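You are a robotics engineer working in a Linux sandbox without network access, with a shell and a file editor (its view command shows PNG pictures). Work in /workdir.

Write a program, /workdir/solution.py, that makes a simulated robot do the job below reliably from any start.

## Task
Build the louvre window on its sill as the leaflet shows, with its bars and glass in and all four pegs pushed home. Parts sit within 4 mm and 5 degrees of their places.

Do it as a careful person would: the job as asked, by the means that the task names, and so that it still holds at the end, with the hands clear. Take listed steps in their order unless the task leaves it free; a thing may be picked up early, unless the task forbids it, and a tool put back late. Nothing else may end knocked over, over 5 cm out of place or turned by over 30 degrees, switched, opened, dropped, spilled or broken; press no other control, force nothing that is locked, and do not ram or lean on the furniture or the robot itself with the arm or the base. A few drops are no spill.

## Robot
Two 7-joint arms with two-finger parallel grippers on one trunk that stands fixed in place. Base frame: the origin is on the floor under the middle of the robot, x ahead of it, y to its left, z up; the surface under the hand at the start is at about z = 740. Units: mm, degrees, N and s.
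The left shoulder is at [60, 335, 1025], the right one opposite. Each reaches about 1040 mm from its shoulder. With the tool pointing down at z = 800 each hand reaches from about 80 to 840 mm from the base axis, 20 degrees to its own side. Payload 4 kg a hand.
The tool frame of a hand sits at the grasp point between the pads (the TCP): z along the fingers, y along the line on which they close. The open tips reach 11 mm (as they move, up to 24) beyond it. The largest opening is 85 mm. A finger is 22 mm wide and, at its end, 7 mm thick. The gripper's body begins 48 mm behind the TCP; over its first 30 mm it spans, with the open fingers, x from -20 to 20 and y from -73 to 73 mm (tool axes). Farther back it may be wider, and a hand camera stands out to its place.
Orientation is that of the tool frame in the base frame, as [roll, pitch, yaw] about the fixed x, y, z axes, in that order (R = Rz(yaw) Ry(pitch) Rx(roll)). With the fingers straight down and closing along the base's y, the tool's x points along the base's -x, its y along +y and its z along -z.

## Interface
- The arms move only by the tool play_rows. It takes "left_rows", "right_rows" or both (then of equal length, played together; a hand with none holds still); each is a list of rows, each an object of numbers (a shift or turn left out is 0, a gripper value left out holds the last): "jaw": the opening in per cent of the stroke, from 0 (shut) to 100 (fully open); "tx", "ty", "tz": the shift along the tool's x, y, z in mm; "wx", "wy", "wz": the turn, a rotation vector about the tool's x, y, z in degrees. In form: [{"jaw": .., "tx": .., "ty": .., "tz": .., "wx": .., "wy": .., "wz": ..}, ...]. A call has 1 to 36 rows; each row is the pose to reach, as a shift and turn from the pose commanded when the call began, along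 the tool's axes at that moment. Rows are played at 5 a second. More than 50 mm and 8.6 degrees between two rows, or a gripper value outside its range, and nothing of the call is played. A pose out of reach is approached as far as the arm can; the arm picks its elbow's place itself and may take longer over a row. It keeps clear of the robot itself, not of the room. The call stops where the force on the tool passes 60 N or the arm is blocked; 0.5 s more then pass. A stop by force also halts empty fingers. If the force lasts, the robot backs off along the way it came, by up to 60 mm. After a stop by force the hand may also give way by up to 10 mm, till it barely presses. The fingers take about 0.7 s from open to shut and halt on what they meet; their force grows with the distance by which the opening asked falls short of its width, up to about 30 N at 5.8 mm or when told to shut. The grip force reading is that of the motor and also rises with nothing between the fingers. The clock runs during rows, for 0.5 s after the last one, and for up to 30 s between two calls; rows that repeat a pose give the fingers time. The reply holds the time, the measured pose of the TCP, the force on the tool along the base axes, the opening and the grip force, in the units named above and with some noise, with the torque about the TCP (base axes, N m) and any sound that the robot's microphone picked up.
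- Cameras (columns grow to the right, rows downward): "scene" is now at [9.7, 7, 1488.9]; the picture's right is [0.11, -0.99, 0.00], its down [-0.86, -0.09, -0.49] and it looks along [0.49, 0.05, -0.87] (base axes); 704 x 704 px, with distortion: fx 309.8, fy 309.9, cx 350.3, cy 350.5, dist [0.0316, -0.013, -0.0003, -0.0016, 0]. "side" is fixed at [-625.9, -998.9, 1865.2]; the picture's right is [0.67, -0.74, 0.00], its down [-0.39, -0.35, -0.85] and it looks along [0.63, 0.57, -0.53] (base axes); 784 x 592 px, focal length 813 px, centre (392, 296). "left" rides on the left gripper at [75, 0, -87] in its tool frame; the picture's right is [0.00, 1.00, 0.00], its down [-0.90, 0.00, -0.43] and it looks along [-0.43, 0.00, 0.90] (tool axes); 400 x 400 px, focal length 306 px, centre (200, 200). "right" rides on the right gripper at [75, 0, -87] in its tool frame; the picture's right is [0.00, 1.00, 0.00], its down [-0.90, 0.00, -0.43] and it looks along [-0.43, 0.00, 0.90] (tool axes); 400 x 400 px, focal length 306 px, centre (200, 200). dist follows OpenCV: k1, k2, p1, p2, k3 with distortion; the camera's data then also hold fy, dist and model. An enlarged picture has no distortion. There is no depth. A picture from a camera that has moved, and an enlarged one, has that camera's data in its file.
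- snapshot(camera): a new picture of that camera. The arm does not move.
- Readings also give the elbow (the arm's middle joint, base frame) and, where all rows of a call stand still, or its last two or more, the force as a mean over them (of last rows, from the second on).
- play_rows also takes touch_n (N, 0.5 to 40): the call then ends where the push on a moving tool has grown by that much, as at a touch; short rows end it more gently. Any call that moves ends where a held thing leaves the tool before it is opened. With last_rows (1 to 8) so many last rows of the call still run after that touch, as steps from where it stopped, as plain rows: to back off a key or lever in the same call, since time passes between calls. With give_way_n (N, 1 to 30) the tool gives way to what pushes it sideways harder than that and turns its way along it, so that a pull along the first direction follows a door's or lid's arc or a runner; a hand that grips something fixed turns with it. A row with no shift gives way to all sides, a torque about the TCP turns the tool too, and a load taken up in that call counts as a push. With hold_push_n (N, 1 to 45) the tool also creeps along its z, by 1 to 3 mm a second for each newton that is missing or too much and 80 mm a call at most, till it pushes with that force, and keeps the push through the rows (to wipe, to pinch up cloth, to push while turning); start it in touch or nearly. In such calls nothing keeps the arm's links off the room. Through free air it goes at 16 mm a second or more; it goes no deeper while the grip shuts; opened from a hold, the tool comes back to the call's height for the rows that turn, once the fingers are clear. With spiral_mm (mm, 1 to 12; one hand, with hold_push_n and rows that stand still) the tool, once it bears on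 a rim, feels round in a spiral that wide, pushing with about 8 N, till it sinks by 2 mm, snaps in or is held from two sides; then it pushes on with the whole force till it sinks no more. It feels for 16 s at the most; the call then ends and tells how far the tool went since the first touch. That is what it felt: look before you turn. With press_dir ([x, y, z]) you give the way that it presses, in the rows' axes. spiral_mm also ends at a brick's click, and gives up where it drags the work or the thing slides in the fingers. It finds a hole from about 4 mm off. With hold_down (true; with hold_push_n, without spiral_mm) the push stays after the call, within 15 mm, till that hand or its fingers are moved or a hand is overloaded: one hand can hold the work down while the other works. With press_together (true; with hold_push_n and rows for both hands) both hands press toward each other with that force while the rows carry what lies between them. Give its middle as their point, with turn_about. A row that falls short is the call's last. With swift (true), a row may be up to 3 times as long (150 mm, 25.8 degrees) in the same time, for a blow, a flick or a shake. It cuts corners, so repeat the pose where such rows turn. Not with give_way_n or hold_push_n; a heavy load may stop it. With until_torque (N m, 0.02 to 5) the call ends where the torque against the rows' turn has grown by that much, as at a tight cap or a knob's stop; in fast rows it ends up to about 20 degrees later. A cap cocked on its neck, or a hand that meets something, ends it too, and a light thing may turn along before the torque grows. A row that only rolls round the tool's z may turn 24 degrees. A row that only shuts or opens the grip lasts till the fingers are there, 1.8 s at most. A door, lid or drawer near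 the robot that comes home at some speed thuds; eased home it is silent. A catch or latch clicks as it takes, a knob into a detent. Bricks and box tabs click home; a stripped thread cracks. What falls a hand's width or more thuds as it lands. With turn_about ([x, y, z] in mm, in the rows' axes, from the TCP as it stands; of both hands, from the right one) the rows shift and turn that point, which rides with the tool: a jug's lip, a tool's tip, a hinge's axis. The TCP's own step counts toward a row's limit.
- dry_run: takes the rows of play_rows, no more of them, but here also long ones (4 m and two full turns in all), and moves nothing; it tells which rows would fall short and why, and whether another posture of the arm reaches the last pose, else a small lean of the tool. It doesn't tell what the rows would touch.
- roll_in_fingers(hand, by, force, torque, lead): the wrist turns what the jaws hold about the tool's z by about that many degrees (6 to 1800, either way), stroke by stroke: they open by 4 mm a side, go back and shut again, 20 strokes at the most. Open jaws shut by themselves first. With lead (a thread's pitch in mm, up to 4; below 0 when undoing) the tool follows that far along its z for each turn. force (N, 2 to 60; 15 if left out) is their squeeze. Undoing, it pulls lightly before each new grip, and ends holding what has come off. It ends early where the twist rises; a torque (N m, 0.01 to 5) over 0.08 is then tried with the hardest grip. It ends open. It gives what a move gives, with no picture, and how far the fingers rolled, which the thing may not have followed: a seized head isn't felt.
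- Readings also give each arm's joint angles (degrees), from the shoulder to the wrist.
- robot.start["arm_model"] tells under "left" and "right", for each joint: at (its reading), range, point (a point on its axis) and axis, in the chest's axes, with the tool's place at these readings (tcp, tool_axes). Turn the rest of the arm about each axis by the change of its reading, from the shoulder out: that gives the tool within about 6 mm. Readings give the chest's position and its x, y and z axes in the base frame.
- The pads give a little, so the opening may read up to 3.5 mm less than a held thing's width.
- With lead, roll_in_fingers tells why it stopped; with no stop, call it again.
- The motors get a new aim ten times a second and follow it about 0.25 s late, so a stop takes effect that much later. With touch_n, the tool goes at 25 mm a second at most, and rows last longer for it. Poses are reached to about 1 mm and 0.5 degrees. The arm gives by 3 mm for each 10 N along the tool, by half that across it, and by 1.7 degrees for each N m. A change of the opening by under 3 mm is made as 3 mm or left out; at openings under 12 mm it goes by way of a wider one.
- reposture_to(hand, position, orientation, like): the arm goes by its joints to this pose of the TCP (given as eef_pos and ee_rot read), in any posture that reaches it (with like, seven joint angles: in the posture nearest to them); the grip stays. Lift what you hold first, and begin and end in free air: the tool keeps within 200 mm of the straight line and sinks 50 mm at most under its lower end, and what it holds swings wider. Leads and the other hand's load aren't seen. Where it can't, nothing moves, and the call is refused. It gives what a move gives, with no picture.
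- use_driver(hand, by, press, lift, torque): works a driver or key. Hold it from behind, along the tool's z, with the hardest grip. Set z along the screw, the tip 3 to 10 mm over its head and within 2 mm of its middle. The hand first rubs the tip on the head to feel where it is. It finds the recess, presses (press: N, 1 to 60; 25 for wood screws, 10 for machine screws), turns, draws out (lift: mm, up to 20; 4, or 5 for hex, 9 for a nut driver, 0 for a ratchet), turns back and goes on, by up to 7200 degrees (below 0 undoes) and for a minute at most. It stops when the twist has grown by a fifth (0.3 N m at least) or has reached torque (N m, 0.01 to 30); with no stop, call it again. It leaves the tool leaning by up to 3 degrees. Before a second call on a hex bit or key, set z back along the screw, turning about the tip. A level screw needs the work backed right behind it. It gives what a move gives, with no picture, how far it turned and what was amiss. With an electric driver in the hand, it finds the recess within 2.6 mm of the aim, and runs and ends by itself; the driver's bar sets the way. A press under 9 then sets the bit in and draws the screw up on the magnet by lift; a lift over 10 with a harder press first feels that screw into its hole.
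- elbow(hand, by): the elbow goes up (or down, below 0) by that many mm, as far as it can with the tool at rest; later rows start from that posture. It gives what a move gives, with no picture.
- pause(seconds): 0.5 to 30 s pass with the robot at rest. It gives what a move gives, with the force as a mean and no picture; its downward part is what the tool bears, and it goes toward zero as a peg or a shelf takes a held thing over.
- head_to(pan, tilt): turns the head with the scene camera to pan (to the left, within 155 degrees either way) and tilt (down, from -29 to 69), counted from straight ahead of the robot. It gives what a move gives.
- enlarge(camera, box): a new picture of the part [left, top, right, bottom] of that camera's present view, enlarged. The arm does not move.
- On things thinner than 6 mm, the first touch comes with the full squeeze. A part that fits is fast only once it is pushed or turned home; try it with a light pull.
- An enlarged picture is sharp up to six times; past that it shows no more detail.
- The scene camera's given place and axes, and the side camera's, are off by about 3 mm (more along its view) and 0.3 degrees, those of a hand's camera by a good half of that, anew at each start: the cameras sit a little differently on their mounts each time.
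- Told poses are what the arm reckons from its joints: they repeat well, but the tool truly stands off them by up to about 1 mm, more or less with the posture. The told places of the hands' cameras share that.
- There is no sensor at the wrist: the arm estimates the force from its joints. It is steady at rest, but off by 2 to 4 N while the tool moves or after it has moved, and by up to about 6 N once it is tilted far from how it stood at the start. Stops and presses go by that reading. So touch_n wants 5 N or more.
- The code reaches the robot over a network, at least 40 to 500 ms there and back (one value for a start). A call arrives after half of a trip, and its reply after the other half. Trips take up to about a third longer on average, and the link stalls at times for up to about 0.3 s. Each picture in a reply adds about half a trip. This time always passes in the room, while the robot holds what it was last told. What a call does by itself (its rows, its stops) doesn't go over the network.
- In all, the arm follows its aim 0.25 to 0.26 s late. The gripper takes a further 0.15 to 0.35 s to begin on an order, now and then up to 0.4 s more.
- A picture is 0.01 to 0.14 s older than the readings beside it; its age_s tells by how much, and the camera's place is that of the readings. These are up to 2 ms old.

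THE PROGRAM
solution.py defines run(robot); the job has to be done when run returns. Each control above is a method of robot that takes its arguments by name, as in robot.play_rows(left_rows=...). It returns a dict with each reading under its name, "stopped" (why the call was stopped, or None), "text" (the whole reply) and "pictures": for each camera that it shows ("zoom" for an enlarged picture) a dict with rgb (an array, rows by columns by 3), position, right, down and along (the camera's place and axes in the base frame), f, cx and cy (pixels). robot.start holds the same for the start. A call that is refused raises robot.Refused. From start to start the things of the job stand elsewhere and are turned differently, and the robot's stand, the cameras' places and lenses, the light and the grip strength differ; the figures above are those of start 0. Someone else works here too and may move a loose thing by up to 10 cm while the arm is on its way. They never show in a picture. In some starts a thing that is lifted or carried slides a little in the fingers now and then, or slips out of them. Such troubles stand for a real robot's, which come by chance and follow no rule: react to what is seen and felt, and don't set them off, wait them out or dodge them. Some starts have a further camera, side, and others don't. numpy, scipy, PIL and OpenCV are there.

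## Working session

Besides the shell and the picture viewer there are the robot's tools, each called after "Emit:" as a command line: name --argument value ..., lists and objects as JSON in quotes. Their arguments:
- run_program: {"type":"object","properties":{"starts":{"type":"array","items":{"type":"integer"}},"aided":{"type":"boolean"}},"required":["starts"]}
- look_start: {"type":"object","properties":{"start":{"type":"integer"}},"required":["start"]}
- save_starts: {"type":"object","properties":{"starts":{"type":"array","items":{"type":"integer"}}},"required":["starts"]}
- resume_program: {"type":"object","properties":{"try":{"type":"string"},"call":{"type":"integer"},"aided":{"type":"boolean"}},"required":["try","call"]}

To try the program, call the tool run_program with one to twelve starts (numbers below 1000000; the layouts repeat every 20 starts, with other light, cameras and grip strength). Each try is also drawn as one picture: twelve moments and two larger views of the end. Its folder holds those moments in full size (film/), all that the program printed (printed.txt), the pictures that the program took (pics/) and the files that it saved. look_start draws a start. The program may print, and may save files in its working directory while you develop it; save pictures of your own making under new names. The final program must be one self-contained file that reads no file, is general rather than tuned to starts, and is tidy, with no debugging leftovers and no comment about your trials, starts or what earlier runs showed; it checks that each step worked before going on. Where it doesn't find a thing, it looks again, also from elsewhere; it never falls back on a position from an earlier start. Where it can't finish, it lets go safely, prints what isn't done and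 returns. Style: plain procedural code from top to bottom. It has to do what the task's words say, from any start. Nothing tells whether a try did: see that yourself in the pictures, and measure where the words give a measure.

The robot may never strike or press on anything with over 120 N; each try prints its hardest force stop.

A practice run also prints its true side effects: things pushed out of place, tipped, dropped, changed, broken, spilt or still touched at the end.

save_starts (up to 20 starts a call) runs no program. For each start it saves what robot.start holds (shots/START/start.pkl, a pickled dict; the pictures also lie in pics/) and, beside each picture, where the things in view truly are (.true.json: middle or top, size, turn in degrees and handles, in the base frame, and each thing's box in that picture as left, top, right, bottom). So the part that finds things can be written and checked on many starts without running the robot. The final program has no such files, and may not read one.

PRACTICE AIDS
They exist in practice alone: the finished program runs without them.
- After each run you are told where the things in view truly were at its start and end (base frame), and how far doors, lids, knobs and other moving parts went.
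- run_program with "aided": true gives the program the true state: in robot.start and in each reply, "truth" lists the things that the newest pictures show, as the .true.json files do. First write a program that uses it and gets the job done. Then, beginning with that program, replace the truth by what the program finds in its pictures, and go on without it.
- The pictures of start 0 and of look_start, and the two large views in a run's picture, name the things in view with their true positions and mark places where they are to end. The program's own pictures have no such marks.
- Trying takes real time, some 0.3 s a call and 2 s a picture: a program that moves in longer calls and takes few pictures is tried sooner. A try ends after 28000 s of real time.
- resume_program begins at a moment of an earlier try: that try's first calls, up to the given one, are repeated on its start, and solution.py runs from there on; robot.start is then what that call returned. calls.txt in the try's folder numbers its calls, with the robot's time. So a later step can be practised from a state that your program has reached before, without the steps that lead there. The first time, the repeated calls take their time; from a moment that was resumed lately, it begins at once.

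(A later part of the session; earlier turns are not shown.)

```bash
cd /workdir/dev && cat 30_motion.py 40_find.py
```

```text
# ---------------------------------------------------------------- motion

def tool_pose(hand):
    pose = shift(*job["last"][hand + "_eef_pos"])
    pose[:3, :3] = Rotation.from_euler("xyz", job["last"][hand + "_ee_rot"], degrees=True).as_matrix()
    return pose


def finger_reach(opening):
    """How far the finger tips lie beyond the grasp point."""
    return 24 - 57 * (1 - np.sqrt(1 - (opening / 114 - 0.1) ** 2))


def call(control, **arguments):
    """Works a control of the robot, and makes sure that the hands still hold their parts."""
    reply = getattr(job["robot"], control)(**arguments)
    job["last"] = {**job["last"], **reply}
    for hand in HANDS:
        relocate(job[hand], tool_pose(hand))
        for part in contents(job[hand]):
            if reply[hand + "_width"] < job[hand]["width"] - 3:
                part["holder"] = None
                set_jaws(hand, job[hand]["width"] + 12)
                raise Trouble("the %s slipped out of the fingers" % part["name"])
    return reply


def path(start, poses, stride):
    """Even steps along straight legs through the poses, with a rest at each corner."""
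    steps = []
    for pose in poses:
        twist = between(start, pose)
        count = int(np.ceil(max(norm(twist[:3]) / stride, norm(twist[3:]) / 7.5)))
        steps += [start @ from_twist(twist * (i + 1) / count) for i in range(count)] + [pose]
        start = pose
    return steps


def as_row(start, end):
    return dict(zip(("tx", "ty", "tz", "wx", "wy", "wz"), map(float, between(start, end))))


def play(hand, start, steps, opening=None, **options):
    """Plays the steps as rows. Tells whether they ran to their end."""
    while steps:
        batch, steps = steps[:36], steps[36:]
        rows = [as_row(start, step) for step in batch]
        if opening is not None:
            rows = [{**row, "jaw": float(min(opening / 0.85, 100))} for row in rows]
        if call("play_rows", **{hand + "_rows": rows}, **options)["stopped"]:
            call("pause", seconds=0.5)
            return False
        start = batch[-1]
    return True


def move(hand, *poses, stride=40.0, opening=None):
    """Moves the tool through free air, by way of the poses."""
    if max(strain(hand, pose) for pose in poses) > 12: note("STRAIN", hand, fmt([strain(hand, pose) for pose in poses]))  #D
    steps = path(tool_pose(hand), poses, stride)
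    done = play(hand, tool_pose(hand), steps, opening)
    job[hand]["trail"] += steps[:np.argmin([norm(between(step, tool_pose(hand))) for step in steps]) + 1]
    if norm(between(poses[-1], tool_pose(hand))) > 5: note("SHORT", hand, fmt(between(poses[-1], tool_pose(hand))), job["last"][hand + "_joint angles"])  #D
    if not done or norm(between(poses[-1], tool_pose(hand))) > 15:
        raise Trouble("the %s arm did not get where it was sent" % hand)


def settle(hand, goal, point=(0, 0, 0)):
    """Moves the tool to the goal nearby, and a point that rides with it exactly so."""
    move(hand, goal, stride=10.0)
    for _ in range(2):
        miss = apply(goal, point) - apply(tool_pose(hand), point)
        if norm(miss) > 0.6:
            move(hand, shift(*miss) @ tool_pose(hand))


def feel(hand, goal, force, stride=2.0):
    """Moves the tool until it meets something. Tells whether it reached the goal first."""
    return play(hand, tool_pose(hand), path(tool_pose(hand), [goal], stride), touch_n=force)


def wiggle(hand, way, radius):
    """Moves the tool in small circles while it presses lightly along the way."""
    start = tool_pose(hand)
    way = way @ start[:3, :3]
    axes = Rotation.align_vectors([way], [UP])[0].as_matrix()
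    circles = [(min(i, 24 - i, 3) / 3 * radius, i * np.pi / 6) for i in range(1, 25)]
    steps = [start @ shift(*axes @ (r * np.cos(angle), r * np.sin(angle), 0)) for r, angle in circles]
    play(hand, start, steps, hold_push_n=6, press_dir=way.tolist())


def press(way, distance, force):
    """Presses the right hand along the way until it stands firm about distance mm ahead, with that force at most.

    The left hand bears the push. The arms give under it, so after each step they are
    driven back toward their lines, and in the end they are eased off together.
    """
    def readings(name):
        return np.array([job["last"][hand + name] for hand in HANDS])

    def drive(steps, shares):
        aims[:] += steps
        rows = {hand + "_rows": [as_row(tool, shift(*step * share) @ tool) for share in shares]
                for hand, tool, step in zip(HANDS, tools, steps)}
        return not call("play_rows", **rows)["stopped"]

    tools, origins, unloaded = [tool_pose(hand) for hand in HANDS], readings("_eef_pos"), readings("_force")
    aims, before = np.zeros((2, 3)), 0.0
    for _ in range(50):
        gone, load = readings("_eef_pos") - origins, readings("_force") - unloaded
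        depth = (gone[1] - gone[0]) @ way
        note("press", fmt(gone), fmt(aims - gone), fmt(load), job["last"]["left_ee_rot"], job["last"]["right_ee_rot"])  #D
        if norm(load).max() > force * (1 if depth < distance else 0.75) or norm(aims - gone).max() > 27 or depth > distance + 8:
            break
        across = 0.15 * load - 0.5 * gone
        along = [-1.5 * gone[0] @ way, 2.2 + np.clip(depth - before, 0, 2)]
        before = depth
        if not drive(across + np.outer(along - across @ way, way), (0.7, 1)):
            return
    drive(readings("_eef_pos") - origins - aims, np.r_[1:9, 8] / 8)
    note("eased", "%.1f of %.1f" % (depth, distance), fmt(readings("_eef_pos") - origins), fmt(readings("_force") - unloaded), job["last"]["right_joint angles"])  #D


def set_jaws(hand, opening):
    """Opens or shuts the fingers to that many mm, and gives their opening."""
    call("play_rows", **{hand + "_rows": [{"jaw": float(min(opening / 0.85, 100))}] * 2})
    return job["last"][hand + "_width"]


def raised(pose, by):
    return shift(z=by) @ pose


def backed(tool, by):
    """The tool's pose, drawn back upward in the plane between its fingers."""
    way = UP - tool[:3, 1] * tool[2, 1]
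    return shift(*way * by / norm(way)) @ tool


def strain(hand, pose):
    """How far the arm would be stretched or folded beyond its easy reach."""
    reach = norm(apply(pose, (0, 0, -WRIST)) - SHOULDER[hand])
    return max(255 - reach, reach - 680, 0)


def aloft(hand, pose, height):
    """The tool's pose, raised to that height. An empty hand is tipped between its fingers as its reach requires."""
    pose = raised(pose, max(height - pose[2, 3], 0))
    tipped = [pose @ turn("y", angle) for angle in (0, 15, -15, 30, -30, 45, -45)]
    return pose if contents(job[hand]) else min(tipped, key=lambda tool: strain(hand, tool) + 999 * (tool[2, 2] > -0.45))


def travel(hand, goal, opening=None, height=CLEAR):
    """Goes up, over everything on the table, and down to the goal."""
    start = tool_pose(hand)
    way = [aloft(hand, pose, height) for pose in (start, goal)]
    if norm(start[:2, 3] - goal[:2, 3]) < 15 and norm(between(start, goal)[3:]) < 10:
        way = []
    move(hand, *way, goal, opening=opening)


def descend(hand, goal):
    """Comes down the last of the way to the goal, feeling for what may be in between."""
    if not feel(hand, goal, 10, stride=5.0):
        raise Trouble("something is in the way of the %s hand" % hand)


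def park():
    """Puts the empty hands out of the way, their elbows out of the head's view."""
    for hand, side in zip(HANDS, (1, -1)):
        if contents(job[hand]):
            continue
        goal = shift(450, 410 * side, 1180) @ pointing(0, 30 * side)
        try:
            if norm(between(tool_pose(hand), goal)) > 10:
                travel(hand, goal)
        except Trouble:
            if tool_pose(hand)[2, 3] < CLEAR + 40:
                raise
        if np.abs(np.subtract(job["last"][hand + "_joint angles"], PARKED)).max() > 35:
            note("reposture", hand, job["last"][hand + "_joint angles"], job["last"][hand + "_elbow"])  #D
            try:
                call("reposture_to", hand=hand, position=goal[:3, 3].tolist(), orientation=[180.0, 0.0, side * -150.0], like=PARKED)
            except job["robot"].Refused as refusal:
                print("The %s arm keeps its posture: %s" % (hand, refusal))
            note("    ->", job["last"][hand + "_joint angles"], job["last"][hand + "_elbow"], pp(tool_pose(hand)))  #D

# ---------------------------------------------------------------- finding things

def spot(views, thing, span=(8, 8, 0, 0, 0, 3)):
    """Fits a thing that stands on the table to the views. Tells whether it is there; if not, it keeps its pose."""
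    before = thing["pose"]
    there = measure(views, thing, span, ON_TABLE) > 0.55
    note("spot", thing["name"], [v["id"] for v in views], pp(thing["pose"]), fmt(between(before, thing["pose"])), "%.2f" % support(views, thing))  #D
    if not there:
        draw(views, [thing])  #D
        relocate(thing, before)
    return there


def find(thing):
    """Searches the table round a thing with the head's camera and, failing that, with a free hand's."""
    span = (200, 170, 0, 0, 0, 45)
    park()
    region = [corners(thing) + (x, y, 0) for x in (-span[0], span[0]) for y in (-span[1], span[1])]
    if spot([look("scene", np.vstack(region))], thing, span):
        spot([look("scene", corners(thing), 30)], thing)
        return
    x, y = thing["pose"][:2, 3]
    hand, side = ("left", 1) if y > 0 else ("right", -1)
    for ahead in () if contents(job[hand]) else (0, -100, 100):
        travel(hand, shift(x + ahead - 100, y, 1170) @ pointing(0, 15 * side))
        if spot([look(hand)], thing, span):
            return
    raise Trouble("cannot find the " + thing["name"])


def survey():
    """Finds the sill, the rail and the holders of the other parts, each on its side of the table."""
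    sill = new_part("sill", beam_model(124, 370, 40, FRAME_X, (18.8, 28.8), 5.25, -15), shift(550, 30, TABLE + 40))
    rail = new_part("head rail", beam_model(58, 350, 32, 0, (19.6, 29.6), 6.4, -16), shift(450, 30, TABLE + 32))
    rack = new_part("bar rack", block_model(220, 80, 40), shift(520, -220, TABLE + 40))
    block = new_part("peg block", block_model(55, 128, 37), shift(520, -340, TABLE + 37))
    stand = new_part("jamb stand", block_model(220, 80, 40), shift(520, 300, TABLE + 40))
    crate = new_part("rack of glass", model([]), shift(550, 450, TABLE + 10))
    job.update(sill=sill, rail=rail, rack=rack, block=block)
    job["bars"] = [new_part("bar", bar_model(), shift(42 * k, 0, -32), rack) for k in range(-2, 3)]
    job["jambs"] = [new_part("jamb", jamb_model(side), shift(-60 * side), stand) for side in (1, -1)]
    job["blades"] = [new_part("glass blade", blade_model(), shift(0, y) @ turn("z", 90), crate) for y in (-36, 0, 36)]
    job["pegs"] = [new_part("peg", peg_model(), shift(-27.5, y, -14), block) for y in (-48, -16, 16, 48)]
    things = [sill, rail, rack, block, stand]
    for thing in things:
        find(thing)
    calibrate(things)
    find(crate)


def calibrate(things):
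    """Fits the cameras' mounts, so that all their views agree on the things on the table."""
    sill, rail = things[:2]
    for _ in range(3):
        close = []
        middle = (sill["pose"][:3, 3] + rail["pose"][:3, 3]) / 2
        for hand, side in (("right", -1), ("left", 1)):
            close.append(look(hand))
            for yaw, back, aside, lean in ((-15, 30, 80, 0), (15, 120, 0, 15), (75, 40, 30, 0)):
                move(hand, shift(middle[0] - back, middle[1] + side * aside, CLEAR) @ turn("z", side * yaw) @ pointing(lean))
                close.append(look(hand))
            park()
        far = [look("scene", np.vstack([corners(thing) for thing in group]), 30) for group in (things[:2], things[2:4], things[4:])]
        if fit_mounts(close, far, things):
            return
        for thing in things:
            find(thing)
    raise Trouble("the cameras do not agree on where the things are")


def fit_mounts(close, far, things):
    """Places the things by the hands' views, and the head's camera by the things. Tells whether the views then agree."""
    free = [(thing, ON_TABLE) for thing in things]
    slack = {hand: (2, 2, 2, 0.2, 0.2, 0.2) for hand in HANDS}
    for thing in things:
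        search(close, thing, (25, 25, 0, 0, 0, 2))
    fit(close, free, 6.0, slack)
    align(far[0], things[0], (25, 25, 0, 0, 0, 2))
    for view in far:
        view["pose"] = far[0]["pose"]
    for reach in (5.0, 2.0):
        mounts = fit(close + far, free, reach, {"scene": (3, 3, 6, 0.3, 0.3, 0.3), **slack})
    agreement = [support(views, thing) for views in (close[:4], close[4:], far) for thing in things[:2]]
    for camera, mount in mounts.items(): note("mount", camera, pp(mount))  #D
    for thing in things: note(thing["name"], pp(thing["pose"]), fmt([support([v], thing) for v in close + far], 2))  #D
    note("agreement", fmt(agreement, 2))  #D
    if min(agreement) > 0.7:
        for camera, mount in mounts.items():
            job[camera]["mount"] = mount
    return min(agreement) > 0.7


def view_window():
    """A picture of the window with the arms out of the way; the sill and a head rail on it are fitted to it."""
    sill, rail = job["sill"], job["rail"]
    for _ in range(2):
        park()
        views = [look("scene", np.vstack([corners(sill), corners(sill) + (-60, 0, 0), apply(sill["pose"], [(FRAME_X, y, 245) for y in (-175, 175)])]), 20)]
        if spot(views, sill):
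            if rail["home"]:
                measure(views, rail, (4, 4, 2, 1, 1, 1), (2, 2, 0.3, 0.3, 0.3, 0.5))
            return views
        find(sill)
    raise Trouble("cannot see the sill")


def seat_of(part):
    """Where a part belongs, on the sill or the head rail as that stands now."""
    return part["beam"]["pose"] @ part["seat"]


def inspect(views, part):
    """Looks for a part in its seat, where it then counts as held by the sill. Tells whether it is home."""
    before, guesses, found = part["pose"], [(0, IN_SEAT[part["name"]])], []
    if part["name"] == "peg":
        guesses += [(out, (4, 2.5, 1, 0, 0, 10)) for out in range(42, 0, -7)]
    for out, play in guesses:
        mouth = {"pose": seat_of(part), "model": model([])}
        part.update(holder=mouth, pose=seat_of(part) @ shift(-out))
        found.append((measure(views, mouth, play, np.array(play) / 2 + 0.3), part["pose"]))
        if found[-1][0] > 0.95:
            break
    seen, part["pose"] = max(found, key=lambda result: result[0])
    off = between(seat_of(part), part["pose"])
    note("inspect", part["name"], views[0]["id"], fmt(off), fmt([f[0] for f in found], 2)); draw(views, [job["sill"], part])  #D
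    if seen > (0.85 if part["name"] == "peg" else 0.6):
        part.update(holder=job["sill"], home=max(abs(off[0]), abs(off[1]) - 1, off[2]) < 2.5)
    else:
        part.update(holder=None, home=False, pose=before)
    return part["home"]


def find_rail():
    """Finds the head rail where it lies on the table."""
    rail = job["rail"]
    rail["pose"] = raised(level(rail["pose"]), TABLE + 32 - rail["pose"][2, 3])
    find(rail)


def find_stray(part):
    """Finds a part that is neither in the fingers nor in its seat."""
    holder, place = part["store"]
    if holder is None:
        return find_rail()
    part.update(holder=holder, pose=holder["pose"] @ place)
    find(holder)
    views = [look("scene", corners(part), 30)]
    note("stray", part["name"], views[0]["id"], support(views, part)); draw(views, [holder, part])  #D
    if support(views, part) < 0.7:
        part["holder"] = None
        raise Trouble("cannot find the " + part["name"])
```

```bash
cd /workdir/dev && cat 50_handle.py
```

```text
# ---------------------------------------------------------------- handling parts

def held(hand):
    return contents(job[hand])[0]


def pick(hand, part, grip, opening, width, hover, lift):
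    """Takes a part from above and lifts it, unless the hand has it; grip is the tool's pose in the part's frame."""
    if part["holder"] is job[hand]:
        return
    base = part["holder"] or part
    for _ in range(4):
        travel(hand, backed(part["pose"] @ grip, hover), opening)
        views = [look(hand, corners(base), 25)]
        if not spot(views, base):
            find(base)
            continue
        draw(views, [base] + contents(base))  #D
        goal = part["pose"] @ grip
        move(hand, backed(goal, 50))
        if feel(hand, goal, 10, stride=5.0):
            note("grip", part["name"], fmt(between(goal, tool_pose(hand))), job["last"][hand + "_joint angles"])  #D
            if abs(set_jaws(hand, 0) - width) < 3:
                part["holder"] = job[hand]
                job[hand].update(width=width, trail=[])
                if lift:
                    move(hand, backed(tool_pose(hand), lift), stride=15.0)
                job[hand]["trail"] = [tool_pose(hand)]
                return
            note("WIDTH", job["last"][hand + "_width"])  #D
            set_jaws(hand, opening)
        move(hand, backed(tool_pose(hand), hover))
    raise Trouble("cannot get hold of the " + part["name"])


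def tool_for(hand, goal):
    """The tool's pose that puts the held part at the goal."""
    return goal @ inverse(held(hand)["pose"]) @ tool_pose(hand)


def sight(hand, anchors, margin):
    """Measures the held part, which may have slid, against the parts that it is to meet.

    Gives how far it is from where it was thought to be, or None if it or they are not seen.
    """
    part, tool = held(hand), tool_pose(hand)
    before, points, found = part["pose"], corners(part), []
    views = [look(hand, points[points[:, 2] < points[:, 2].min() + 130], margin), look("scene", points, 70)]
    for view in views:
        align(view, anchors[0], (3, 3, 3, 0, 0, 0))
    fit(views, [(anchor, np.zeros(6)) for anchor in anchors], 1.5, {view["camera"]: LENS for view in views})
    for slide, span in ((0, (10, 2, 20, 1, 5, 1)), (25, (12, 2, 15, 1, 8, 1)), (0, (25, 3, 25, 2, 15, 2))):
        job[hand]["pose"], part["pose"] = tool, before
        relocate(job[hand], backed(tool, -slide))
        found.append((measure(views, job[hand], span, np.array(IN_FINGERS) * (3 if found else 1)), part["pose"]))
        if found[-1][0] > 0.85:
            break
    seen, part["pose"] = max(found, key=lambda result: result[0])
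    job[hand]["pose"] = tool
    note("sight", [v["id"] for v in views], fmt(between(tool, part["pose"] @ inverse(before) @ tool)), "held", fmt([f[0] for f in found], 2), fmt([support([v], job[hand]) for v in views], 2), "anchors", fmt([support([v], a) for a in anchors for v in views], 2), [fmt(apply(v["pose"] @ inverse(v["told"] @ job[v["camera"]]["mount"]), points.mean(0)) - points.mean(0), 1) for v in views]); draw(views, [job[hand]] + anchors)  #D
    if seen > 0.68 and support(views, anchors[0]) > 0.6:
        return norm(corners(part) - points).max()
    part["pose"] = before
    return None


def slide_in(hand, seat, way, force, circles, short):
    """Pushes the held part along the way to its seat; where it sticks, with circles of these radii.

    Tells whether it got there, or less than short mm from it.
    """
    part = held(hand)

    def left():
        note("in", fmt(between(seat, part["pose"]), 2), fmt(job["last"][hand + "_force"]))  #D
        return (seat[:3, 3] - part["pose"][:3, 3]) @ way
    for radius in (0, *circles):
        if radius:
            wiggle(hand, way, radius)
        feel(hand, shift(*way * (left() + 4)) @ tool_pose(hand), force)
        if left() < short:
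            return True
    return False


def insert(hand, anchors, seat, entry, lead, force, gap, circles=(), short=6.0):
    """Puts the held part into the seat, which is a pose on the first of the anchors.

    entry leads from the seat to where the part just meets the mouth, in the part's frame.
    lead is the point that goes in first. Before each go it is measured, gap mm from the mouth.
    """
    part, entry = held(hand), np.array(entry, float)
    out = entry / norm(entry)
    way = -seat[:3, :3] @ out
    for _ in range(5):
        move(hand, tool_for(hand, seat @ shift(*entry + gap * out)), stride=15.0)
        error = sight(hand, anchors, gap + 20)
        if error is None:
            raise Trouble("the %s or its place is not to be seen where it should be" % part["name"])
        if error > 8:
            continue
        settle(hand, tool_for(hand, seat @ shift(*entry + 5 * out)), apply(inverse(tool_pose(hand)) @ part["pose"], lead))
        note("lined", fmt(apply(part["pose"], lead) - apply(seat @ shift(*entry + 5 * out), lead), 2), fmt(between(seat, part["pose"])[3:], 2), job["last"][hand + "_joint angles"])  #D
        if slide_in(hand, seat, way, force, circles, short):
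            return
        depth = (part["pose"][:3, 3] - apply(seat, entry)) @ way
        move(hand, shift(*-way * (depth + 8)) @ tool_pose(hand), stride=3.0)
    raise Trouble("the %s does not go in" % part["name"])


def let_go(hand, opening, back=60.0):
    held(hand)["holder"] = None
    set_jaws(hand, opening)
    move(hand, backed(tool_pose(hand), back), stride=15.0)


def retrace(hand):
    """Carries the held part back along the way it came, to just over where it was taken."""
    trail = job[hand]["trail"]
    done = play(hand, tool_pose(hand), [step for pose, after in zip([tool_pose(hand)] + trail[::-1], trail[::-1])
                                        for step in path(pose, [after], 45.0)[:-1]])
    job[hand]["trail"] = [tool_pose(hand)]
    return done


def put_down(hand):
    """Lowers the held part until it rests on something, and lets go."""
    feel(hand, raised(tool_pose(hand), TABLE - 8 - corners(held(hand))[:, 2].min()), 8, stride=3.0)
    let_go(hand, job[hand]["width"] + 15)
```

```bash
cd /workdir/dev && cat 60_steps.py 90_run.py
```

```text
# ---------------------------------------------------------------- bars, jambs and glass

def bar_seat(hole):
    """A bar's place on the sill, turned so that the right hand reaches it at ease."""
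    seat = shift(BAR_X, hole * BAR_PITCH, -BAR_DEPTH)
    heading = np.degrees(np.arctan2(*(apply(job["sill"]["pose"], seat[:3, 3]) - SHOULDER["right"])[1::-1]))
    return seat @ turn("z", (heading - yaw_of(job["sill"]["pose"])) / 2 - 10)


def steady_bar(hand):
    """Eases the grip, and lets the bar come to rest between the fingers."""
    call("play_rows", **{hand + "_rows": [{"jaw": 13.5 / 0.85}] * 8})


def put_bar(bar):
    hand = "right"
    pick(hand, bar, shift(z=BAR_LENGTH - 12) @ pointing(22), 30, 10, hover=60, lift=72)
    move(hand, tool_for(hand, raised(seat_of(bar), BAR_DEPTH + 38)))
    insert(hand, [job["sill"]], seat_of(bar), (0, 0, BAR_DEPTH), (0, 0, 0), 9, gap=38)
    steady_bar(hand)
    let_go(hand, 30, 45)


def put_jamb(jamb):
    hand, sill = "left", job["sill"]
    pick(hand, jamb, shift(z=JAMB_HEIGHT + 7) @ pointing(18), 55, 28, hover=60, lift=70)
    x, y, _ = apply(inverse(sill["pose"]), jamb["pose"][:3, 3])
    way = [(min(x, -125), y), (-125, jamb["seat"][1, 3]), jamb["seat"][:2, 3]]
    move(hand, *[tool_for(hand, sill["pose"] @ shift(x, y, TENON + 40)) for x, y in way], stride=25.0)
    insert(hand, [sill], seat_of(jamb), (0, 0, TENON), (0, 0, -TENON), 12, gap=40)
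    let_go(hand, 55)


def put_blade(blade):
    hand = "left"
    pick(hand, blade, shift(z=64) @ pointing(0, 90), 24, 5, hover=170, lift=90)
    travel(hand, tool_for(hand, seat_of(blade) @ shift(z=125)), height=1110)
    insert(hand, [job["sill"], *job["jambs"]], seat_of(blade), (0, 0, CLIP_DEPTH + 8), (0, 0, 0), 8, gap=28)
    let_go(hand, 16, 70)


# ---------------------------------------------------------------- the head rail

def stand_bars():
    """Stands the bars upright, for they can lean in their holes by more than those of the head rail take up."""
    hand = "right"
    for _ in range(10):
        views, leans = view_window(), []
        for bar in job["bars"]:
            if inspect(views, bar):
                top = seat_of(bar) @ shift(z=BAR_LENGTH)
                leans.append((top, apply(bar["pose"], (0, 0, BAR_LENGTH)) - top[:3, 3]))
        note("LEANS", *[fmt(lean[:2]) for _, lean in leans])  #D
        leans = [(top, lean) for top, lean in leans if norm(lean[:2]) > 2.5]
        if not leans:
            return
        for top, lean in leans:
            upright = top @ shift(-5, 0, 4) @ pointing(22)
            travel(hand, backed(shift(*lean) @ upright, 30), 24, height=1045)
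            settle(hand, shift(*lean) @ upright)
            set_jaws(hand, 0)
            settle(hand, raised(upright, -0.5))
            steady_bar(hand)
            set_jaws(hand, 24)
            move(hand, backed(tool_pose(hand), 30), stride=15.0)


def pick_rail(lift):
    pick("left", job["rail"], shift(z=-6) @ turn("x", -12) @ pointing(0, 90), 85, 58, hover=150, lift=lift)


def lay_rail():
    """Lays the held head rail on the table, far enough from the sill for the pegs to go in."""
    hand, sill = "left", job["sill"]
    aside = apply(inverse(sill["pose"]), job["rail"]["pose"][:3, 3])[1]
    travel(hand, tool_for(hand, sill["pose"] @ shift(-62 - PEG_ROOM - 35, aside, 4)), height=tool_pose(hand)[2, 3])
    put_down(hand)


def clear_rail():
    """Moves the head rail if it lies in the way of the sill's pegs."""
    rail = job["rail"]
    for _ in range(3):
        if not rail["holder"]:
            find_rail()
            if apply(inverse(job["sill"]["pose"]), corners(rail))[:, 0].max() < -62 - PEG_ROOM:
                return
        pick_rail(12)
        lay_rail()
    raise Trouble("the head rail lies in the way of the pegs")


def put_rail(rail):
    hand, sill = "left", job["sill"]
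    if rail["holder"]:
        pick_rail(60)
        lay_rail()
    stand_bars()
    find_rail()
    pick_rail(30)
    travel(hand, tool_for(hand, raised(seat_of(rail), TENON + 25)), height=1100)
    insert(hand, [sill, *job["jambs"]], seat_of(rail), (0, 0, TENON), (0, 0, -32), 8, gap=25, circles=(3, 5), short=4.0)
    let_go(hand, 85, 40)


# ---------------------------------------------------------------- pegs

def peg_grip(roll=0):
    return turn("x", roll) @ shift(-19, 0, 12) @ pointing(14)


def gap_to_rack(points):
    pose, half = solids_of(job["rack"])[0]
    return (np.abs(apply(inverse(pose), points)) - half)[:, :2].max(1).min()


def next_peg():
    """An end peg of the block, with the roll of the grip, away from the other pegs, that the arm needs for it."""
    pegs = contents(job["block"])
    if not pegs: return job["pegs"][0]  #D

    def cost(choice):
        peg, roll = choice
        fingers = apply(peg["pose"] @ peg_grip(roll), [(x, y, z) for x in (-11, 11) for y in (-21, 21) for z in (-5, 24)])
        drawn = peg["pose"] @ shift(-PEG_SHAFT - 6) @ peg_grip(roll)
        return strain("right", drawn) + 20 * max(-gap_to_rack(fingers), 0)
    peg, roll = min([(pegs[0 if roll >= 0 else -1], roll) for roll in ROLLS], key=cost)
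    peg["roll"] = roll
    return peg


def room_for_pegs(pegs):
    """The least shift of the peg block that lets the fingers draw each peg out past the bar rack."""
    sweep = [(x, y, 0) for x in range(-88, 1, 4) for y in (-21, 0, 21)]
    points = np.vstack([corners(job["block"])] + [apply(peg["pose"], sweep) for peg in pegs])
    steps = sorted(((x, y, 0) for x in range(-44, 45, 2) for y in range(-44, 1, 2)), key=np.linalg.norm)
    return next((step for step in steps if gap_to_rack(points + step) > 1), (0, 0, 0))


def fetch_peg(peg):
    """Draws a peg out of the block."""
    hand, block = "right", job["block"]
    pick(hand, peg, peg_grip(peg["roll"]), 22, 15, hover=100, lift=0)
    aside = shift(*room_for_pegs([peg] + contents(block)))
    note("aside", fmt(aside[:3, 3]), "roll", peg["roll"])  #D
    relocate(block, aside @ block["pose"])
    move(hand, aside @ tool_pose(hand), tool_for(hand, aside @ peg["pose"] @ shift(-PEG_SHAFT - 6)), stride=6.0)
    peg["pose"] = peg["pose"] @ turn("x", peg["roll"])
    job[hand]["trail"] = [tool_pose(hand)]


def rolled(hand, axis, tool, liked=0):
    """The turn about a peg's axis that lets the arm reach a tool pose, which is given in the peg's frame."""
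    return turn("x", min(ROLLS, key=lambda roll: strain(hand, axis @ turn("x", roll) @ tool) + abs(roll - liked) / 100))


def back_beam(peg):
    """Sets the shut left fingers against the back of the beam, in line with the peg."""
    seat = seat_of(peg)
    tool = shift(11.5 - 2 * peg["seat"][0, 3], 0, -3) @ pointing(0, 90) @ shift(z=-24)
    goal = seat @ rolled("left", seat, tool) @ tool
    behind = shift(*7 * seat[:3, 0]) @ goal
    travel("left", raised(behind, 30), opening=0)
    descend("left", behind)
    feel("left", goal, 6, stride=1.0)
    note("backed", fmt(apply(inverse(seat) @ tool_pose("left"), (0, 0, 24)) + (2 * peg["seat"][0, 3], 0, 0)), fmt(job["last"]["left_force"]), job["last"]["left_joint angles"], job["last"]["left_elbow"])  #D


def hands_off(peg):
    """Takes both hands away along the peg's axis, the right one upward as well."""
    way = seat_of(peg)[:3, 0]
    move("left", shift(*8 * way) @ tool_pose("left"), stride=5.0)
    move("right", shift(*-12 * way) @ tool_pose("right"), shift(*40 * UP - 40 * way) @ tool_pose("right"), stride=10.0)


def start_peg(peg):
    """Sets a peg into its hole, and wedges it there as far as the grip bears."""
    hand = "right"
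    if peg["holder"] is job["block"]:
        fetch_peg(peg)
    seat = seat_of(peg)
    start = seat @ rolled(hand, seat @ shift(-PEG_SHAFT - 20), peg_grip()) @ shift(30 - PEG_SHAFT)
    travel(hand, tool_for(hand, start @ shift(-50)))
    back_beam(peg)
    insert(hand, [peg["beam"]], start, (-30, 0, 0), (PEG_SHAFT, 0, 0), 8, gap=20, short=25.5)
    press(seat[:3, 0], 0, 18)
    peg["holder"] = None
    set_jaws(hand, 24)


def push_peg(peg):
    """Pushes a peg home with the edge of the shut right fingertips, held so that the wrist bears little of it."""
    hand, seat = "right", seat_of(peg)
    proud = -between(seat, peg["pose"])[0]
    lean, low = (20, 4) if peg["beam"] is job["sill"] else (55, 1)
    tool = shift(-proud - PEG_HEAD - 14, 0, -low) @ pointing(lean) @ shift(11, 0, -24)
    ready = seat @ rolled(hand, seat, tool, 19 if peg["seat"][1, 3] > 0 else 0) @ tool
    travel(hand, raised(ready, 35), opening=0)
    back_beam(peg)
    descend(hand, ready)
    settle(hand, shift(*8 * seat[:3, 0]) @ ready)
    press(seat[:3, 0], proud + 6, 44)


def put_peg(peg):
    if peg["beam"] is job["sill"]:
        clear_rail()
    if peg["holder"] is job["sill"]:
        push_peg(peg)
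    else:
        start_peg(peg)
    hands_off(peg)


# ---------------------------------------------------------------- the job

def install(part, beam, seat, put):
    """Works at a part until a picture shows it home in its seat on the beam."""
    if any(p["home"] and p["name"] == part["name"] and p["beam"] is beam and norm(p["seat"][:3, 3] - seat[:3, 3]) < 1 for p in job["parts"]): return  #D
    part.update(beam=beam, seat=seat)
    for attempt in range(7):
        dev_save("%s%d_%d" % (part["name"], sum(p["home"] and p["name"] == part["name"] for p in job["parts"]) + 1, attempt))  #D
        try:
            put(part)
        except Trouble as trouble:
            note("TROUBLE", trouble); dev_trouble()  #D
            print("Looking again, as %s." % trouble)
            for hand in HANDS:
                if contents(job[hand]):
                    retrace(hand)
        views = view_window()
        if any(part["holder"] is job[hand] for hand in HANDS):
            continue
        if inspect(views, part):
            return
        if part["holder"] is None:
            find_stray(part)
    raise Trouble("the %s does not go home" % part["name"])


def build():
    """The leaflet's steps, in their order."""
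    sill, rail = job["sill"], job["rail"]
    for bar, hole in zip(job["bars"], (2, 1, 0, -1, -2)):
        install(bar, sill, bar_seat(hole), put_bar)
    for jamb, y in zip(job["jambs"], (JAMB_Y, -JAMB_Y)):
        install(jamb, sill, shift(FRAME_X, y), put_jamb)
    for y in (JAMB_Y, -JAMB_Y):
        install(next_peg(), sill, shift(-62, y, -15), put_peg)
    for index, blade in enumerate(job["blades"]):
        install(blade, sill, shift(FRAME_X) @ clip_frame(index), put_blade)
    install(rail, sill, shift(FRAME_X, 0, JAMB_HEIGHT + 32), put_rail)
    for y in (JAMB_Y, -JAMB_Y):
        install(next_peg(), rail, shift(-29, y, -16), put_peg)


def stand_down():
    """Puts down what the hands hold, where it came from if the way there is free, and parks them."""
    for hand in HANDS:
        for step in (retrace, put_down):
            try:
                if contents(job[hand]):
                    step(hand)
            except (Trouble, job["robot"].Refused) as trouble:
                print("While standing down:", trouble)
    try:
        park()
    except (Trouble, job["robot"].Refused) as trouble:
        print("While standing down:", trouble)


def run(robot):
    job.clear()
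    job.update(robot=robot, last=dict(robot.start), parts=[])
    dev_start(robot)  #D
    try:
        if not dev_resume():  #D
            set_up_cameras(); survey()  #D
        #F set_up_cameras()
        #F survey()
        build()
    except (Trouble, robot.Refused) as trouble:
        note("GAVE UP", trouble); dev_trouble()  #D
        print("Stopping, as %s." % trouble)
        stand_down()
    missing = [part["name"] for part in job["parts"] if part["name"] in IN_SEAT and not part["home"]]
    print("Not in place: %s." % ", ".join(missing) if missing else "The window is built.")
```

```bash
cd /workdir && cat dev/dbg.py dev/off.py dev/lay.py lg.sh sub.py dev/sub.py 2>/dev/null; ls runs | tail -20
```

```text
# ================================================================ development only
import pickle, time
DBG={'n':0,'calls':0,'views':[]}
def fmt(a,n=1): return '['+' '.join('%.*f'%(n,x) for x in np.ravel(a))+']'
def pp(P): return fmt(P[:3,3])+fmt(Rotation.from_matrix(P[:3,:3]).as_euler('xyz',degrees=True),2)
def note(*a):
    with open('log.txt','a') as f: print('%d'%DBG['calls'],*a,file=f)
def dev_start(robot):
    DBG.update(n=0,calls=0,views=[])
    class R:
        Refused=robot.Refused; start=robot.start
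        def __getattr__(s,k):
            def f(**kw):
                r=getattr(robot,k)(**kw); DBG['calls']+=1
                if k!='enlarge' and not(k=='pause' and DBG.get('reply',{}).get('stopped')): DBG['reply']=r
                if k=='enlarge': DBG['rgb']=r['pictures']['zoom']['rgb']
                if r.get('truth'): DBG['truth']=r['truth']
                if k in('play_rows','reposture_to'):
                    hs=[h for h in HANDS if h+'_rows' in kw] or HANDS
                    snd=[l for l in r['text'].splitlines() if 'sound' in l.lower() or 'heard' in l.lower()]
                    if r['stopped'] or snd or max(norm(np.array(r[h+'_force'])) for h in hs)>7 or DBG.get('loud'):
                        note('   >',k,*[(h[0],fmt(r[h+'_eef_pos']),fmt(r[h+'_force']),r[h+'_width']) for h in hs],(r['stopped'] or '').replace('the force on the tool changed by as much as was asked','TOUCH').split('; the commanded pose')[0][:250],*snd)
                return r
            return f
    job['robot']=R()
_look=look
def look(camera, points=None, margin=15.0):
    v=_look(camera,points,margin); v['id']=DBG['calls']; v['rgb']=DBG['rgb']
    d={k:v[k] for k in('camera','told','f','centre','arms','pose','id')}; d['rgb']=cv2.imencode('.jpg',v['rgb'][...,::-1],[1,97])[1]
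    d['parts']=[(p['name'],p['pose']) for p in job['parts']]; d['tool']={h:tool_pose(h) for h in HANDS}
    with open('views.pkl','ab') as f: pickle.dump(d,f)
    return v
def overlay(view,parts,size=600):
    k=size/view['rgb'].shape[0]; im=cv2.resize(np.ascontiguousarray(view['rgb'][...,::-1]),None,fx=k,fy=k,interpolation=cv2.INTER_CUBIC)
    for part in parts:
        P,way,off=match_edges(view,part,1.0)
        for u,o in zip(project(view,apply(part['pose'],P))*k-.5,off):
            cv2.circle(im,(int(u[0]*16),int(u[1]*16)),16,(0,255,0) if abs(o)<0.8 else (255,0,255),-1,cv2.LINE_AA,4)
    cv2.putText(im,str(view['id']),(5,20),0,.7,(0,255,255),2)
    return im
def draw(views,parts):
    for v in views: cv2.imwrite('ov%04d.jpg'%v['id'],overlay(v,parts))
def dev_save(name):
    name=name.replace(' ','_'); note('==== SAVE',name,'call',DBG['calls'])
    pickle.dump({k:v for k,v in job.items() if k not in('robot','last')},open('job_%s.pkl'%name,'wb'))
def dev_load(path):
    job.update(pickle.load(open(path,'rb')))
    for h in HANDS: relocate(job[h],tool_pose(h))
def dev_resume():
    if RESUME: dev_load(RESUME)
    if 'dev_hook' in globals(): dev_hook()
    return bool(RESUME)
def dev_trouble():
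    note(DBG['reply']['text'])
    dev_save('trouble%d'%DBG['calls'])
    for c,p in(('scene',[(300,-550,740),(800,600,1000)]),('left',None),('right',None)): draw([look(c,p)],[])
import glob, time, pickle, sys
src=''.join(open(f).read() for f in sorted(glob.glob('/workdir/dev/[1-8]0_*.py')))
exec(compile(src,'lib','exec'))
np.set_printoptions(precision=2,suppress=True,linewidth=170)
def fmt(a,n=1): return '['+' '.join('%.*f'%(n,x) for x in np.ravel(a))+']'
def pp(P): return fmt(P[:3,3])+fmt(Rotation.from_matrix(P[:3,:3]).as_euler('xyz',degrees=True),2)
def unpack(d):
    v=dict(d); rgb=cv2.imdecode(d['rgb'],1); v['rgb']=rgb; v.update(develop(rgb)); return v
def survey(path):
    rec=pickle.load(open(path,'rb')); job.clear(); job.update(rec['job'],parts=[]); V={}
    for d in rec['views']: V.setdefault(d['tag'],[]).append(unpack(d))
    T={}
    for t in rec['truth']: T.setdefault(t['name'],[]).append(t)
    return V,T
def overlay(view,parts,size=600):
    k=size/view['rgb'].shape[0]; im=cv2.resize(view['rgb'][...,::-1],None,fx=k,fy=k,interpolation=cv2.INTER_CUBIC)
    for part in parts:
        P,way,off=match_edges(view,part,1.0)
        for u,o in zip(project(view,apply(part['pose'],P))*k-.5,off):
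            cv2.circle(im,(int(u[0]*16),int(u[1]*16)),18,(0,255,0) if abs(o)<0.7 else (255,0,255),-1,cv2.LINE_AA,4)
    return im
def sheet(ims,cols,path='/tmp/a.png'):
    ims=list(ims); ims+=[ims[0]*0]*(-len(ims)%cols)
    cv2.imwrite(path,np.vstack([np.hstack(ims[i:i+cols]) for i in range(0,len(ims),cols)]))

SILL=beam_model(124,370,40,-33,(18.8,28.8),5.25,-15); RAIL=beam_model(58,350,32,0,(19.6,29.6),6.4,-16)
def calib(V,T):
    s=T['window sill'][0]; r=T['head rail'][0]
    sill=new_part('sill',SILL,shift(*s['centre'][:2],780)@turn('z',s['yaw']+90)); rail=new_part('rail',RAIL,shift(*r['centre'][:2],772)@turn('z',r['yaw']+90))
    vs=V['sill']+V['rail']+V['cal']; fl=(10,10,0,0,0,5)
    for reach in(6,2):
        m=fit(vs,[(sill,fl),(rail,fl)],reach,{'scene':(4,4,6,.4,.4,.4),'left':(2,2,2,.25,.25,.25),'right':(2,2,2,.25,.25,.25)})
        for c in m: job[c]['mount']=m[c]
    for l in V.values():
        for v in l: v['pose']=v['told']@job[v['camera']]['mount']
    return sill,rail
def onplane(view,px,z):
    d=view['pose'][:3,:3]@np.r_[(np.array(px)-view['centre'])/view['f'],1]; e=view['pose'][:3,3]; return e+d*(z-e[2])/d[2]
def fit_params(views,part,make,p0,slack,pslack,reach=3):
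    """joint fit of pose and model params (numeric derivative of the matched points by nearest counterpart)"""
    from scipy.spatial import cKDTree
    p=np.array(p0,float); prior=part['pose']
    for reach in np.geomspace(reach,1,7):
        part['model']=make(p); rows=[];offs=[]
        for v in views:
            P,way,off=match_edges(v,part,reach); ok=np.isfinite(off); P,way,off=P[ok],way[ok],off[ok]
            if not len(P): continue
            loc=way@part['pose'][:3,:3]; row=[np.c_[loc,np.radians(np.cross(P,loc))]]
            for i in range(len(p)):
                q=p.copy(); q[i]+=0.02; e=outline(v,{**part,'model':make(q)},True)[:,:3]
                d=e[cKDTree(e).query(P)[1]]-P; d[norm(d)>0.2]=0; row.append(((d*loc).sum(1)/0.02)[:,None])
            rows.append(np.hstack(row)); offs.append(off)
        A=np.vstack(rows); b=np.concatenate(offs); sl=np.r_[slack,pslack]+1e-4; drift=np.r_[between(prior,part['pose']),p-p0]; st=np.zeros(len(sl))
        for sp in reach*np.array([1,.5,.3,.25]):
            W=A.T/(1+((b-A@st)/sp)**2)**2; st=np.linalg.solve(W@A+np.diag(sl**-2.),W@b-drift/sl**2)
        part['pose']=part['pose']@from_twist(st[:6]); p+=st[6:]
    part['model']=make(p); return p

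def load_views(run):
    out={}
    with open('/workdir/runs/%s/views.pkl'%run,'rb') as f:
        while True:
            try: d=pickle.load(f)
            except EOFError: return out
            out[d['id']]=d
def unpack2(d):
    v=dict(d); rgb=np.ascontiguousarray(cv2.imdecode(d['rgb'],1)[...,::-1]); v['rgb']=rgb; v.update(develop(rgb)); return v
def note(*a): print(*a)
def draw(*a): pass
def restore(run,name,d=None):
    job.clear(); job.update(pickle.load(open('/workdir/runs/%s/job_%s.pkl'%(run,name),'rb')))
    if d:
        for p,(n,P) in zip(job['parts'],d['parts']): p['pose']=P
import json,glob
def layout(n):
    T={}
    for f in glob.glob('/workdir/shots/%d/pics/*.true.json'%n)+glob.glob('/workdir/shots/%d/*.true.json'%n):
        d=json.load(open(f)); d=d if isinstance(d,list) else d.get('things',d.get('truth'))
        for t in d: T.setdefault(t['name'],{})[tuple(t['centre'])]=t
    return {k:list(v.values()) for k,v in T.items()}
#!/bin/bash
# lg.sh run [tail]: the log without routine lines
cut -c1-${3:-200} /workdir/runs/$1*/log.txt | grep -v "> play_rows ('l'.*('r'.*) $" | grep -v '^left\|^right\|^chest\|^head' | awk '/ press /{p=$0; n++; next} n{print "  (" n " presses, last:) " p; n=0} {print}' | tail -n ${2:-60}
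def sub(path, old, new, count=1):
    path='/workdir/dev/'+path; s=open(path).read(); assert old in s, (path, old); open(path,'w').write(s.replace(old,new,count))
def between(path, a, b, new):
    path='/workdir/dev/'+path; s=open(path).read(); i=s.index(a); j=s.index(b,i) if b else len(s); open(path,'w').write(s[:i]+new+s[j:])
027_start46
028_start46
029_start46
030_start46
031_start46
032_start46
033_start46
034_start46
035_start40
035_start41
035_start43
035_start45
035_start47
035_start49
035_start50
035_start52
035_start53
035_start54
035_start55
035_start56
```

```bash
cd /workdir && grep -n -v '^.*press ' runs/035_start40/log.txt | tail -60 | cut -c1-220
```

```text
266:336 spot head rail [336] [334.6 65.0 772.0][-0.00 0.00 -2.75] [0.1 0.1 -0.0 -0.0 0.0 0.0] 1.00
267:340 backed [12.2 -0.2 -3.0] [2.9 0.5 0.3] [-0.7, 55.0, -27.8, 75.7, 27.3, 56.1, 61.9] [403.0, 339.9, 1268.7]
272:346    > play_rows ('l', '[620.3 194.4 786.0]', '[4.5 0.7 0.3]', 0.0) ('r', '[422.1 204.6 779.6]', '[-7.3 -1.0 -0.3]', 0.0) 
274:347    > play_rows ('l', '[620.3 194.4 786.0]', '[4.5 0.5 0.1]', 0.0) ('r', '[422.2 204.6 779.6]', '[-9.4 -0.8 0.2]', 0.0) 
276:348    > play_rows ('l', '[620.3 194.4 786.0]', '[4.8 0.4 -0.1]', 0.0) ('r', '[422.4 204.8 779.6]', '[-12.0 -1.7 1.0]', 0.0) 
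278:349    > play_rows ('l', '[621.0 194.3 785.8]', '[6.2 1.2 0.1]', 0.0) ('r', '[423.5 205.0 779.8]', '[-13.7 0.5 0.7]', 0.0) 
280:350    > play_rows ('l', '[621.5 194.2 785.9]', '[9.2 -0.2 -0.7]', 0.0) ('r', '[424.1 205.1 779.7]', '[-15.8 0.7 1.4]', 0.0) 
282:351    > play_rows ('l', '[621.5 194.2 786.0]', '[12.3 -0.3 -1.9]', 0.0) ('r', '[424.2 205.1 779.8]', '[-18.7 0.4 1.9]', 0.0) 
284:352    > play_rows ('l', '[621.5 194.2 786.0]', '[16.6 -1.8 -3.5]', 0.0) ('r', '[424.3 205.2 779.9]', '[-20.4 0.4 2.3]', 0.0) 
286:353    > play_rows ('l', '[621.4 194.2 786.1]', '[19.6 -1.8 -2.9]', 0.0) ('r', '[424.4 205.2 779.9]', '[-22.5 0.3 2.7]', 0.0) 
288:354    > play_rows ('l', '[621.4 194.2 786.1]', '[21.4 -1.9 -3.6]', 0.0) ('r', '[424.5 205.2 779.9]', '[-24.7 0.3 3.1]', 0.0) 
290:355    > play_rows ('l', '[621.4 194.2 786.2]', '[24.2 -1.9 -3.1]', 0.0) ('r', '[424.6 205.1 780.0]', '[-26.7 0.9 2.2]', 0.0) 
292:356    > play_rows ('l', '[621.4 194.2 786.2]', '[27.3 -2.0 -3.0]', 0.0) ('r', '[424.7 205.3 780.2]', '[-29.1 1.1 2.4]', 0.0) 
294:357 eased 9.4 of 35.9 [1.0 -0.2 0.1 9.3 1.2 0.3] [1.1 -0.6 -1.6 -3.1 -0.2 -0.4] [44.2, 53.3, -28.1, 91.1, 73.1, 32.3, 53.1]
295:362 spot sill [362] [536.7 61.4 780.0][0.00 -0.00 -4.49] [0.6 0.1 0.0 0.0 -0.0 -0.3] 0.97
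296:362 inspect peg 362 [-30.8 1.3 0.3 0.0 0.0 -1.5] [0.55 0.65 0.97]
297:362 ==== SAVE peg1_6 call 362
298:363 spot head rail [363] [334.6 64.9 772.0][-0.00 -0.00 -2.75] [-0.0 -0.1 -0.0 -0.0 -0.0 -0.0] 0.98
299:364 spot head rail [364] [334.6 65.0 772.0][-0.00 0.00 -2.75] [0.0 0.1 -0.0 -0.0 0.0 0.0] 1.00
300:368 backed [12.2 -0.6 -2.7] [3.8 -0.6 -0.1] [-0.7, 55.2, -28.2, 75.2, 27.7, 56.6, 61.6] [403.8, 340.9, 1267.2]
305:376    > play_rows ('l', '[621.6 193.6 786.3]', '[4.3 -0.6 -0.4]', 0.0) ('r', '[423.8 205.7 779.4]', '[-8.8 -1.4 0.0]', 0.0) 
307:377    > play_rows ('l', '[621.6 193.6 786.3]', '[4.5 -0.6 -0.4]', 0.0) ('r', '[423.7 205.9 779.3]', '[-11.4 -1.4 0.7]', 0.0) 
309:378    > play_rows ('l', '[622.1 193.5 786.4]', '[5.0 -1.9 -0.2]', 0.0) ('r', '[424.5 206.0 779.3]', '[-12.9 -0.3 0.3]', 0.0) 
311:379    > play_rows ('l', '[623.0 193.4 786.3]', '[8.6 -3.6 -0.7]', 0.0) ('r', '[425.5 206.3 779.2]', '[-14.5 -0.1 0.4]', 0.0) 
313:380    > play_rows ('l', '[622.9 193.5 786.5]', '[10.8 -3.5 0.0]', 0.0) ('r', '[425.6 206.3 779.3]', '[-17.4 -0.4 1.1]', 0.0) 
315:381    > play_rows ('l', '[622.9 193.5 786.5]', '[14.8 -3.8 -1.7]', 0.0) ('r', '[425.7 206.3 779.3]', '[-19.3 -0.5 1.4]', 0.0) 
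317:382    > play_rows ('l', '[622.8 193.5 786.6]', '[18.6 -4.0 -2.8]', 0.0) ('r', '[425.8 206.4 779.3]', '[-21.6 -0.4 1.8]', 0.0) 
319:383    > play_rows ('l', '[622.8 193.5 786.6]', '[21.3 -3.8 -2.3]', 0.0) ('r', '[425.9 206.4 779.4]', '[-23.3 0.4 0.8]', 0.0) 
321:384    > play_rows ('l', '[622.8 193.5 786.7]', '[25.1 -3.9 -3.5]', 0.0) ('r', '[426.0 206.4 779.5]', '[-25.7 0.4 1.2]', 0.0) 
323:385    > play_rows ('l', '[622.7 193.5 786.7]', '[28.1 -4.1 -3.3]', 0.0) ('r', '[426.2 206.4 779.6]', '[-28.0 0.6 1.6]', 0.0) 
325:386    > play_rows ('l', '[622.7 193.5 786.7]', '[29.4 -3.9 -2.5]', 0.0) ('r', '[426.3 206.5 779.7]', '[-30.3 0.9 1.9]', 0.0) 
327:387    > play_rows ('l', '[622.7 193.5 786.8]', '[32.8 -4.1 -3.7]', 0.0) ('r', '[426.5 206.5 779.7]', '[-34.0 0.1 2.7]', 0.0) 
329:388 eased 10.9 of 36.8 [1.4 -0.1 0.1 10.8 0.2 0.3] [1.2 -2.4 1.4 -2.2 2.1 -0.8] [45.2, 52.9, -26.2, 90.9, 71.8, 31.1, 53.8]
330:393 spot sill [393] [537.4 61.4 780.0][0.00 -0.00 -4.79] [0.7 0.0 0.0 0.0 -0.0 -0.3] 0.98
331:393 inspect peg 393 [-29.7 1.6 -0.1 0.0 -0.0 -2.0] [0.60 0.58 0.94 1.00]
332:393 GAVE UP the peg does not go home
333:393 time_s: 814.2
334:left_eef_pos: [449.6, 410.3, 1180.0]
335:left_ee_rot: [179.9, -0.1, -149.7]
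336:left_force: [1.2, -0.3, -0.3]
337:left_mean force: [1.33, -0.24, -0.52]
338:left_wrist_torque: [-0.23, 0.11, 0.12]
339:left_width: 0.0
340:left_grip_force: 28.0
341:left_joint angles: [-50.5, 21.2, -62.6, 66.7, 19.2, 102.6, 143.6]
342:left_elbow: [146.0, 448.9, 1419.0]
343:right_eef_pos: [448.3, -409.8, 1179.6]
344:right_ee_rot: [-179.9, 0.0, 149.9]
345:right_force: [0.1, -0.4, -1.2]
346:right_mean force: [0.17, -0.71, -0.97]
347:right_wrist_torque: [0.03, -0.05, 0.06]
348:right_width: 0.0
349:right_grip_force: 26.6
350:right_joint angles: [-40.7, 15.9, -42.3, 67.4, 10.9, 100.5, 151.5]
351:right_elbow: [140.0, -408.0, 1430.9]
352:right joints allow a turn about the tool's z of: [340.0, -50.0]
353:chest position: [0.1, -0.0, 1024.7]
354:chest axes: [[1.0, 0.0, 0.0], [0.0, 1.0, 0.0], [0.0, 0.0, 1.0]]
355:head pan, tilt: [5.8, 49.9]
356:393 ==== SAVE trouble393 call 393
```

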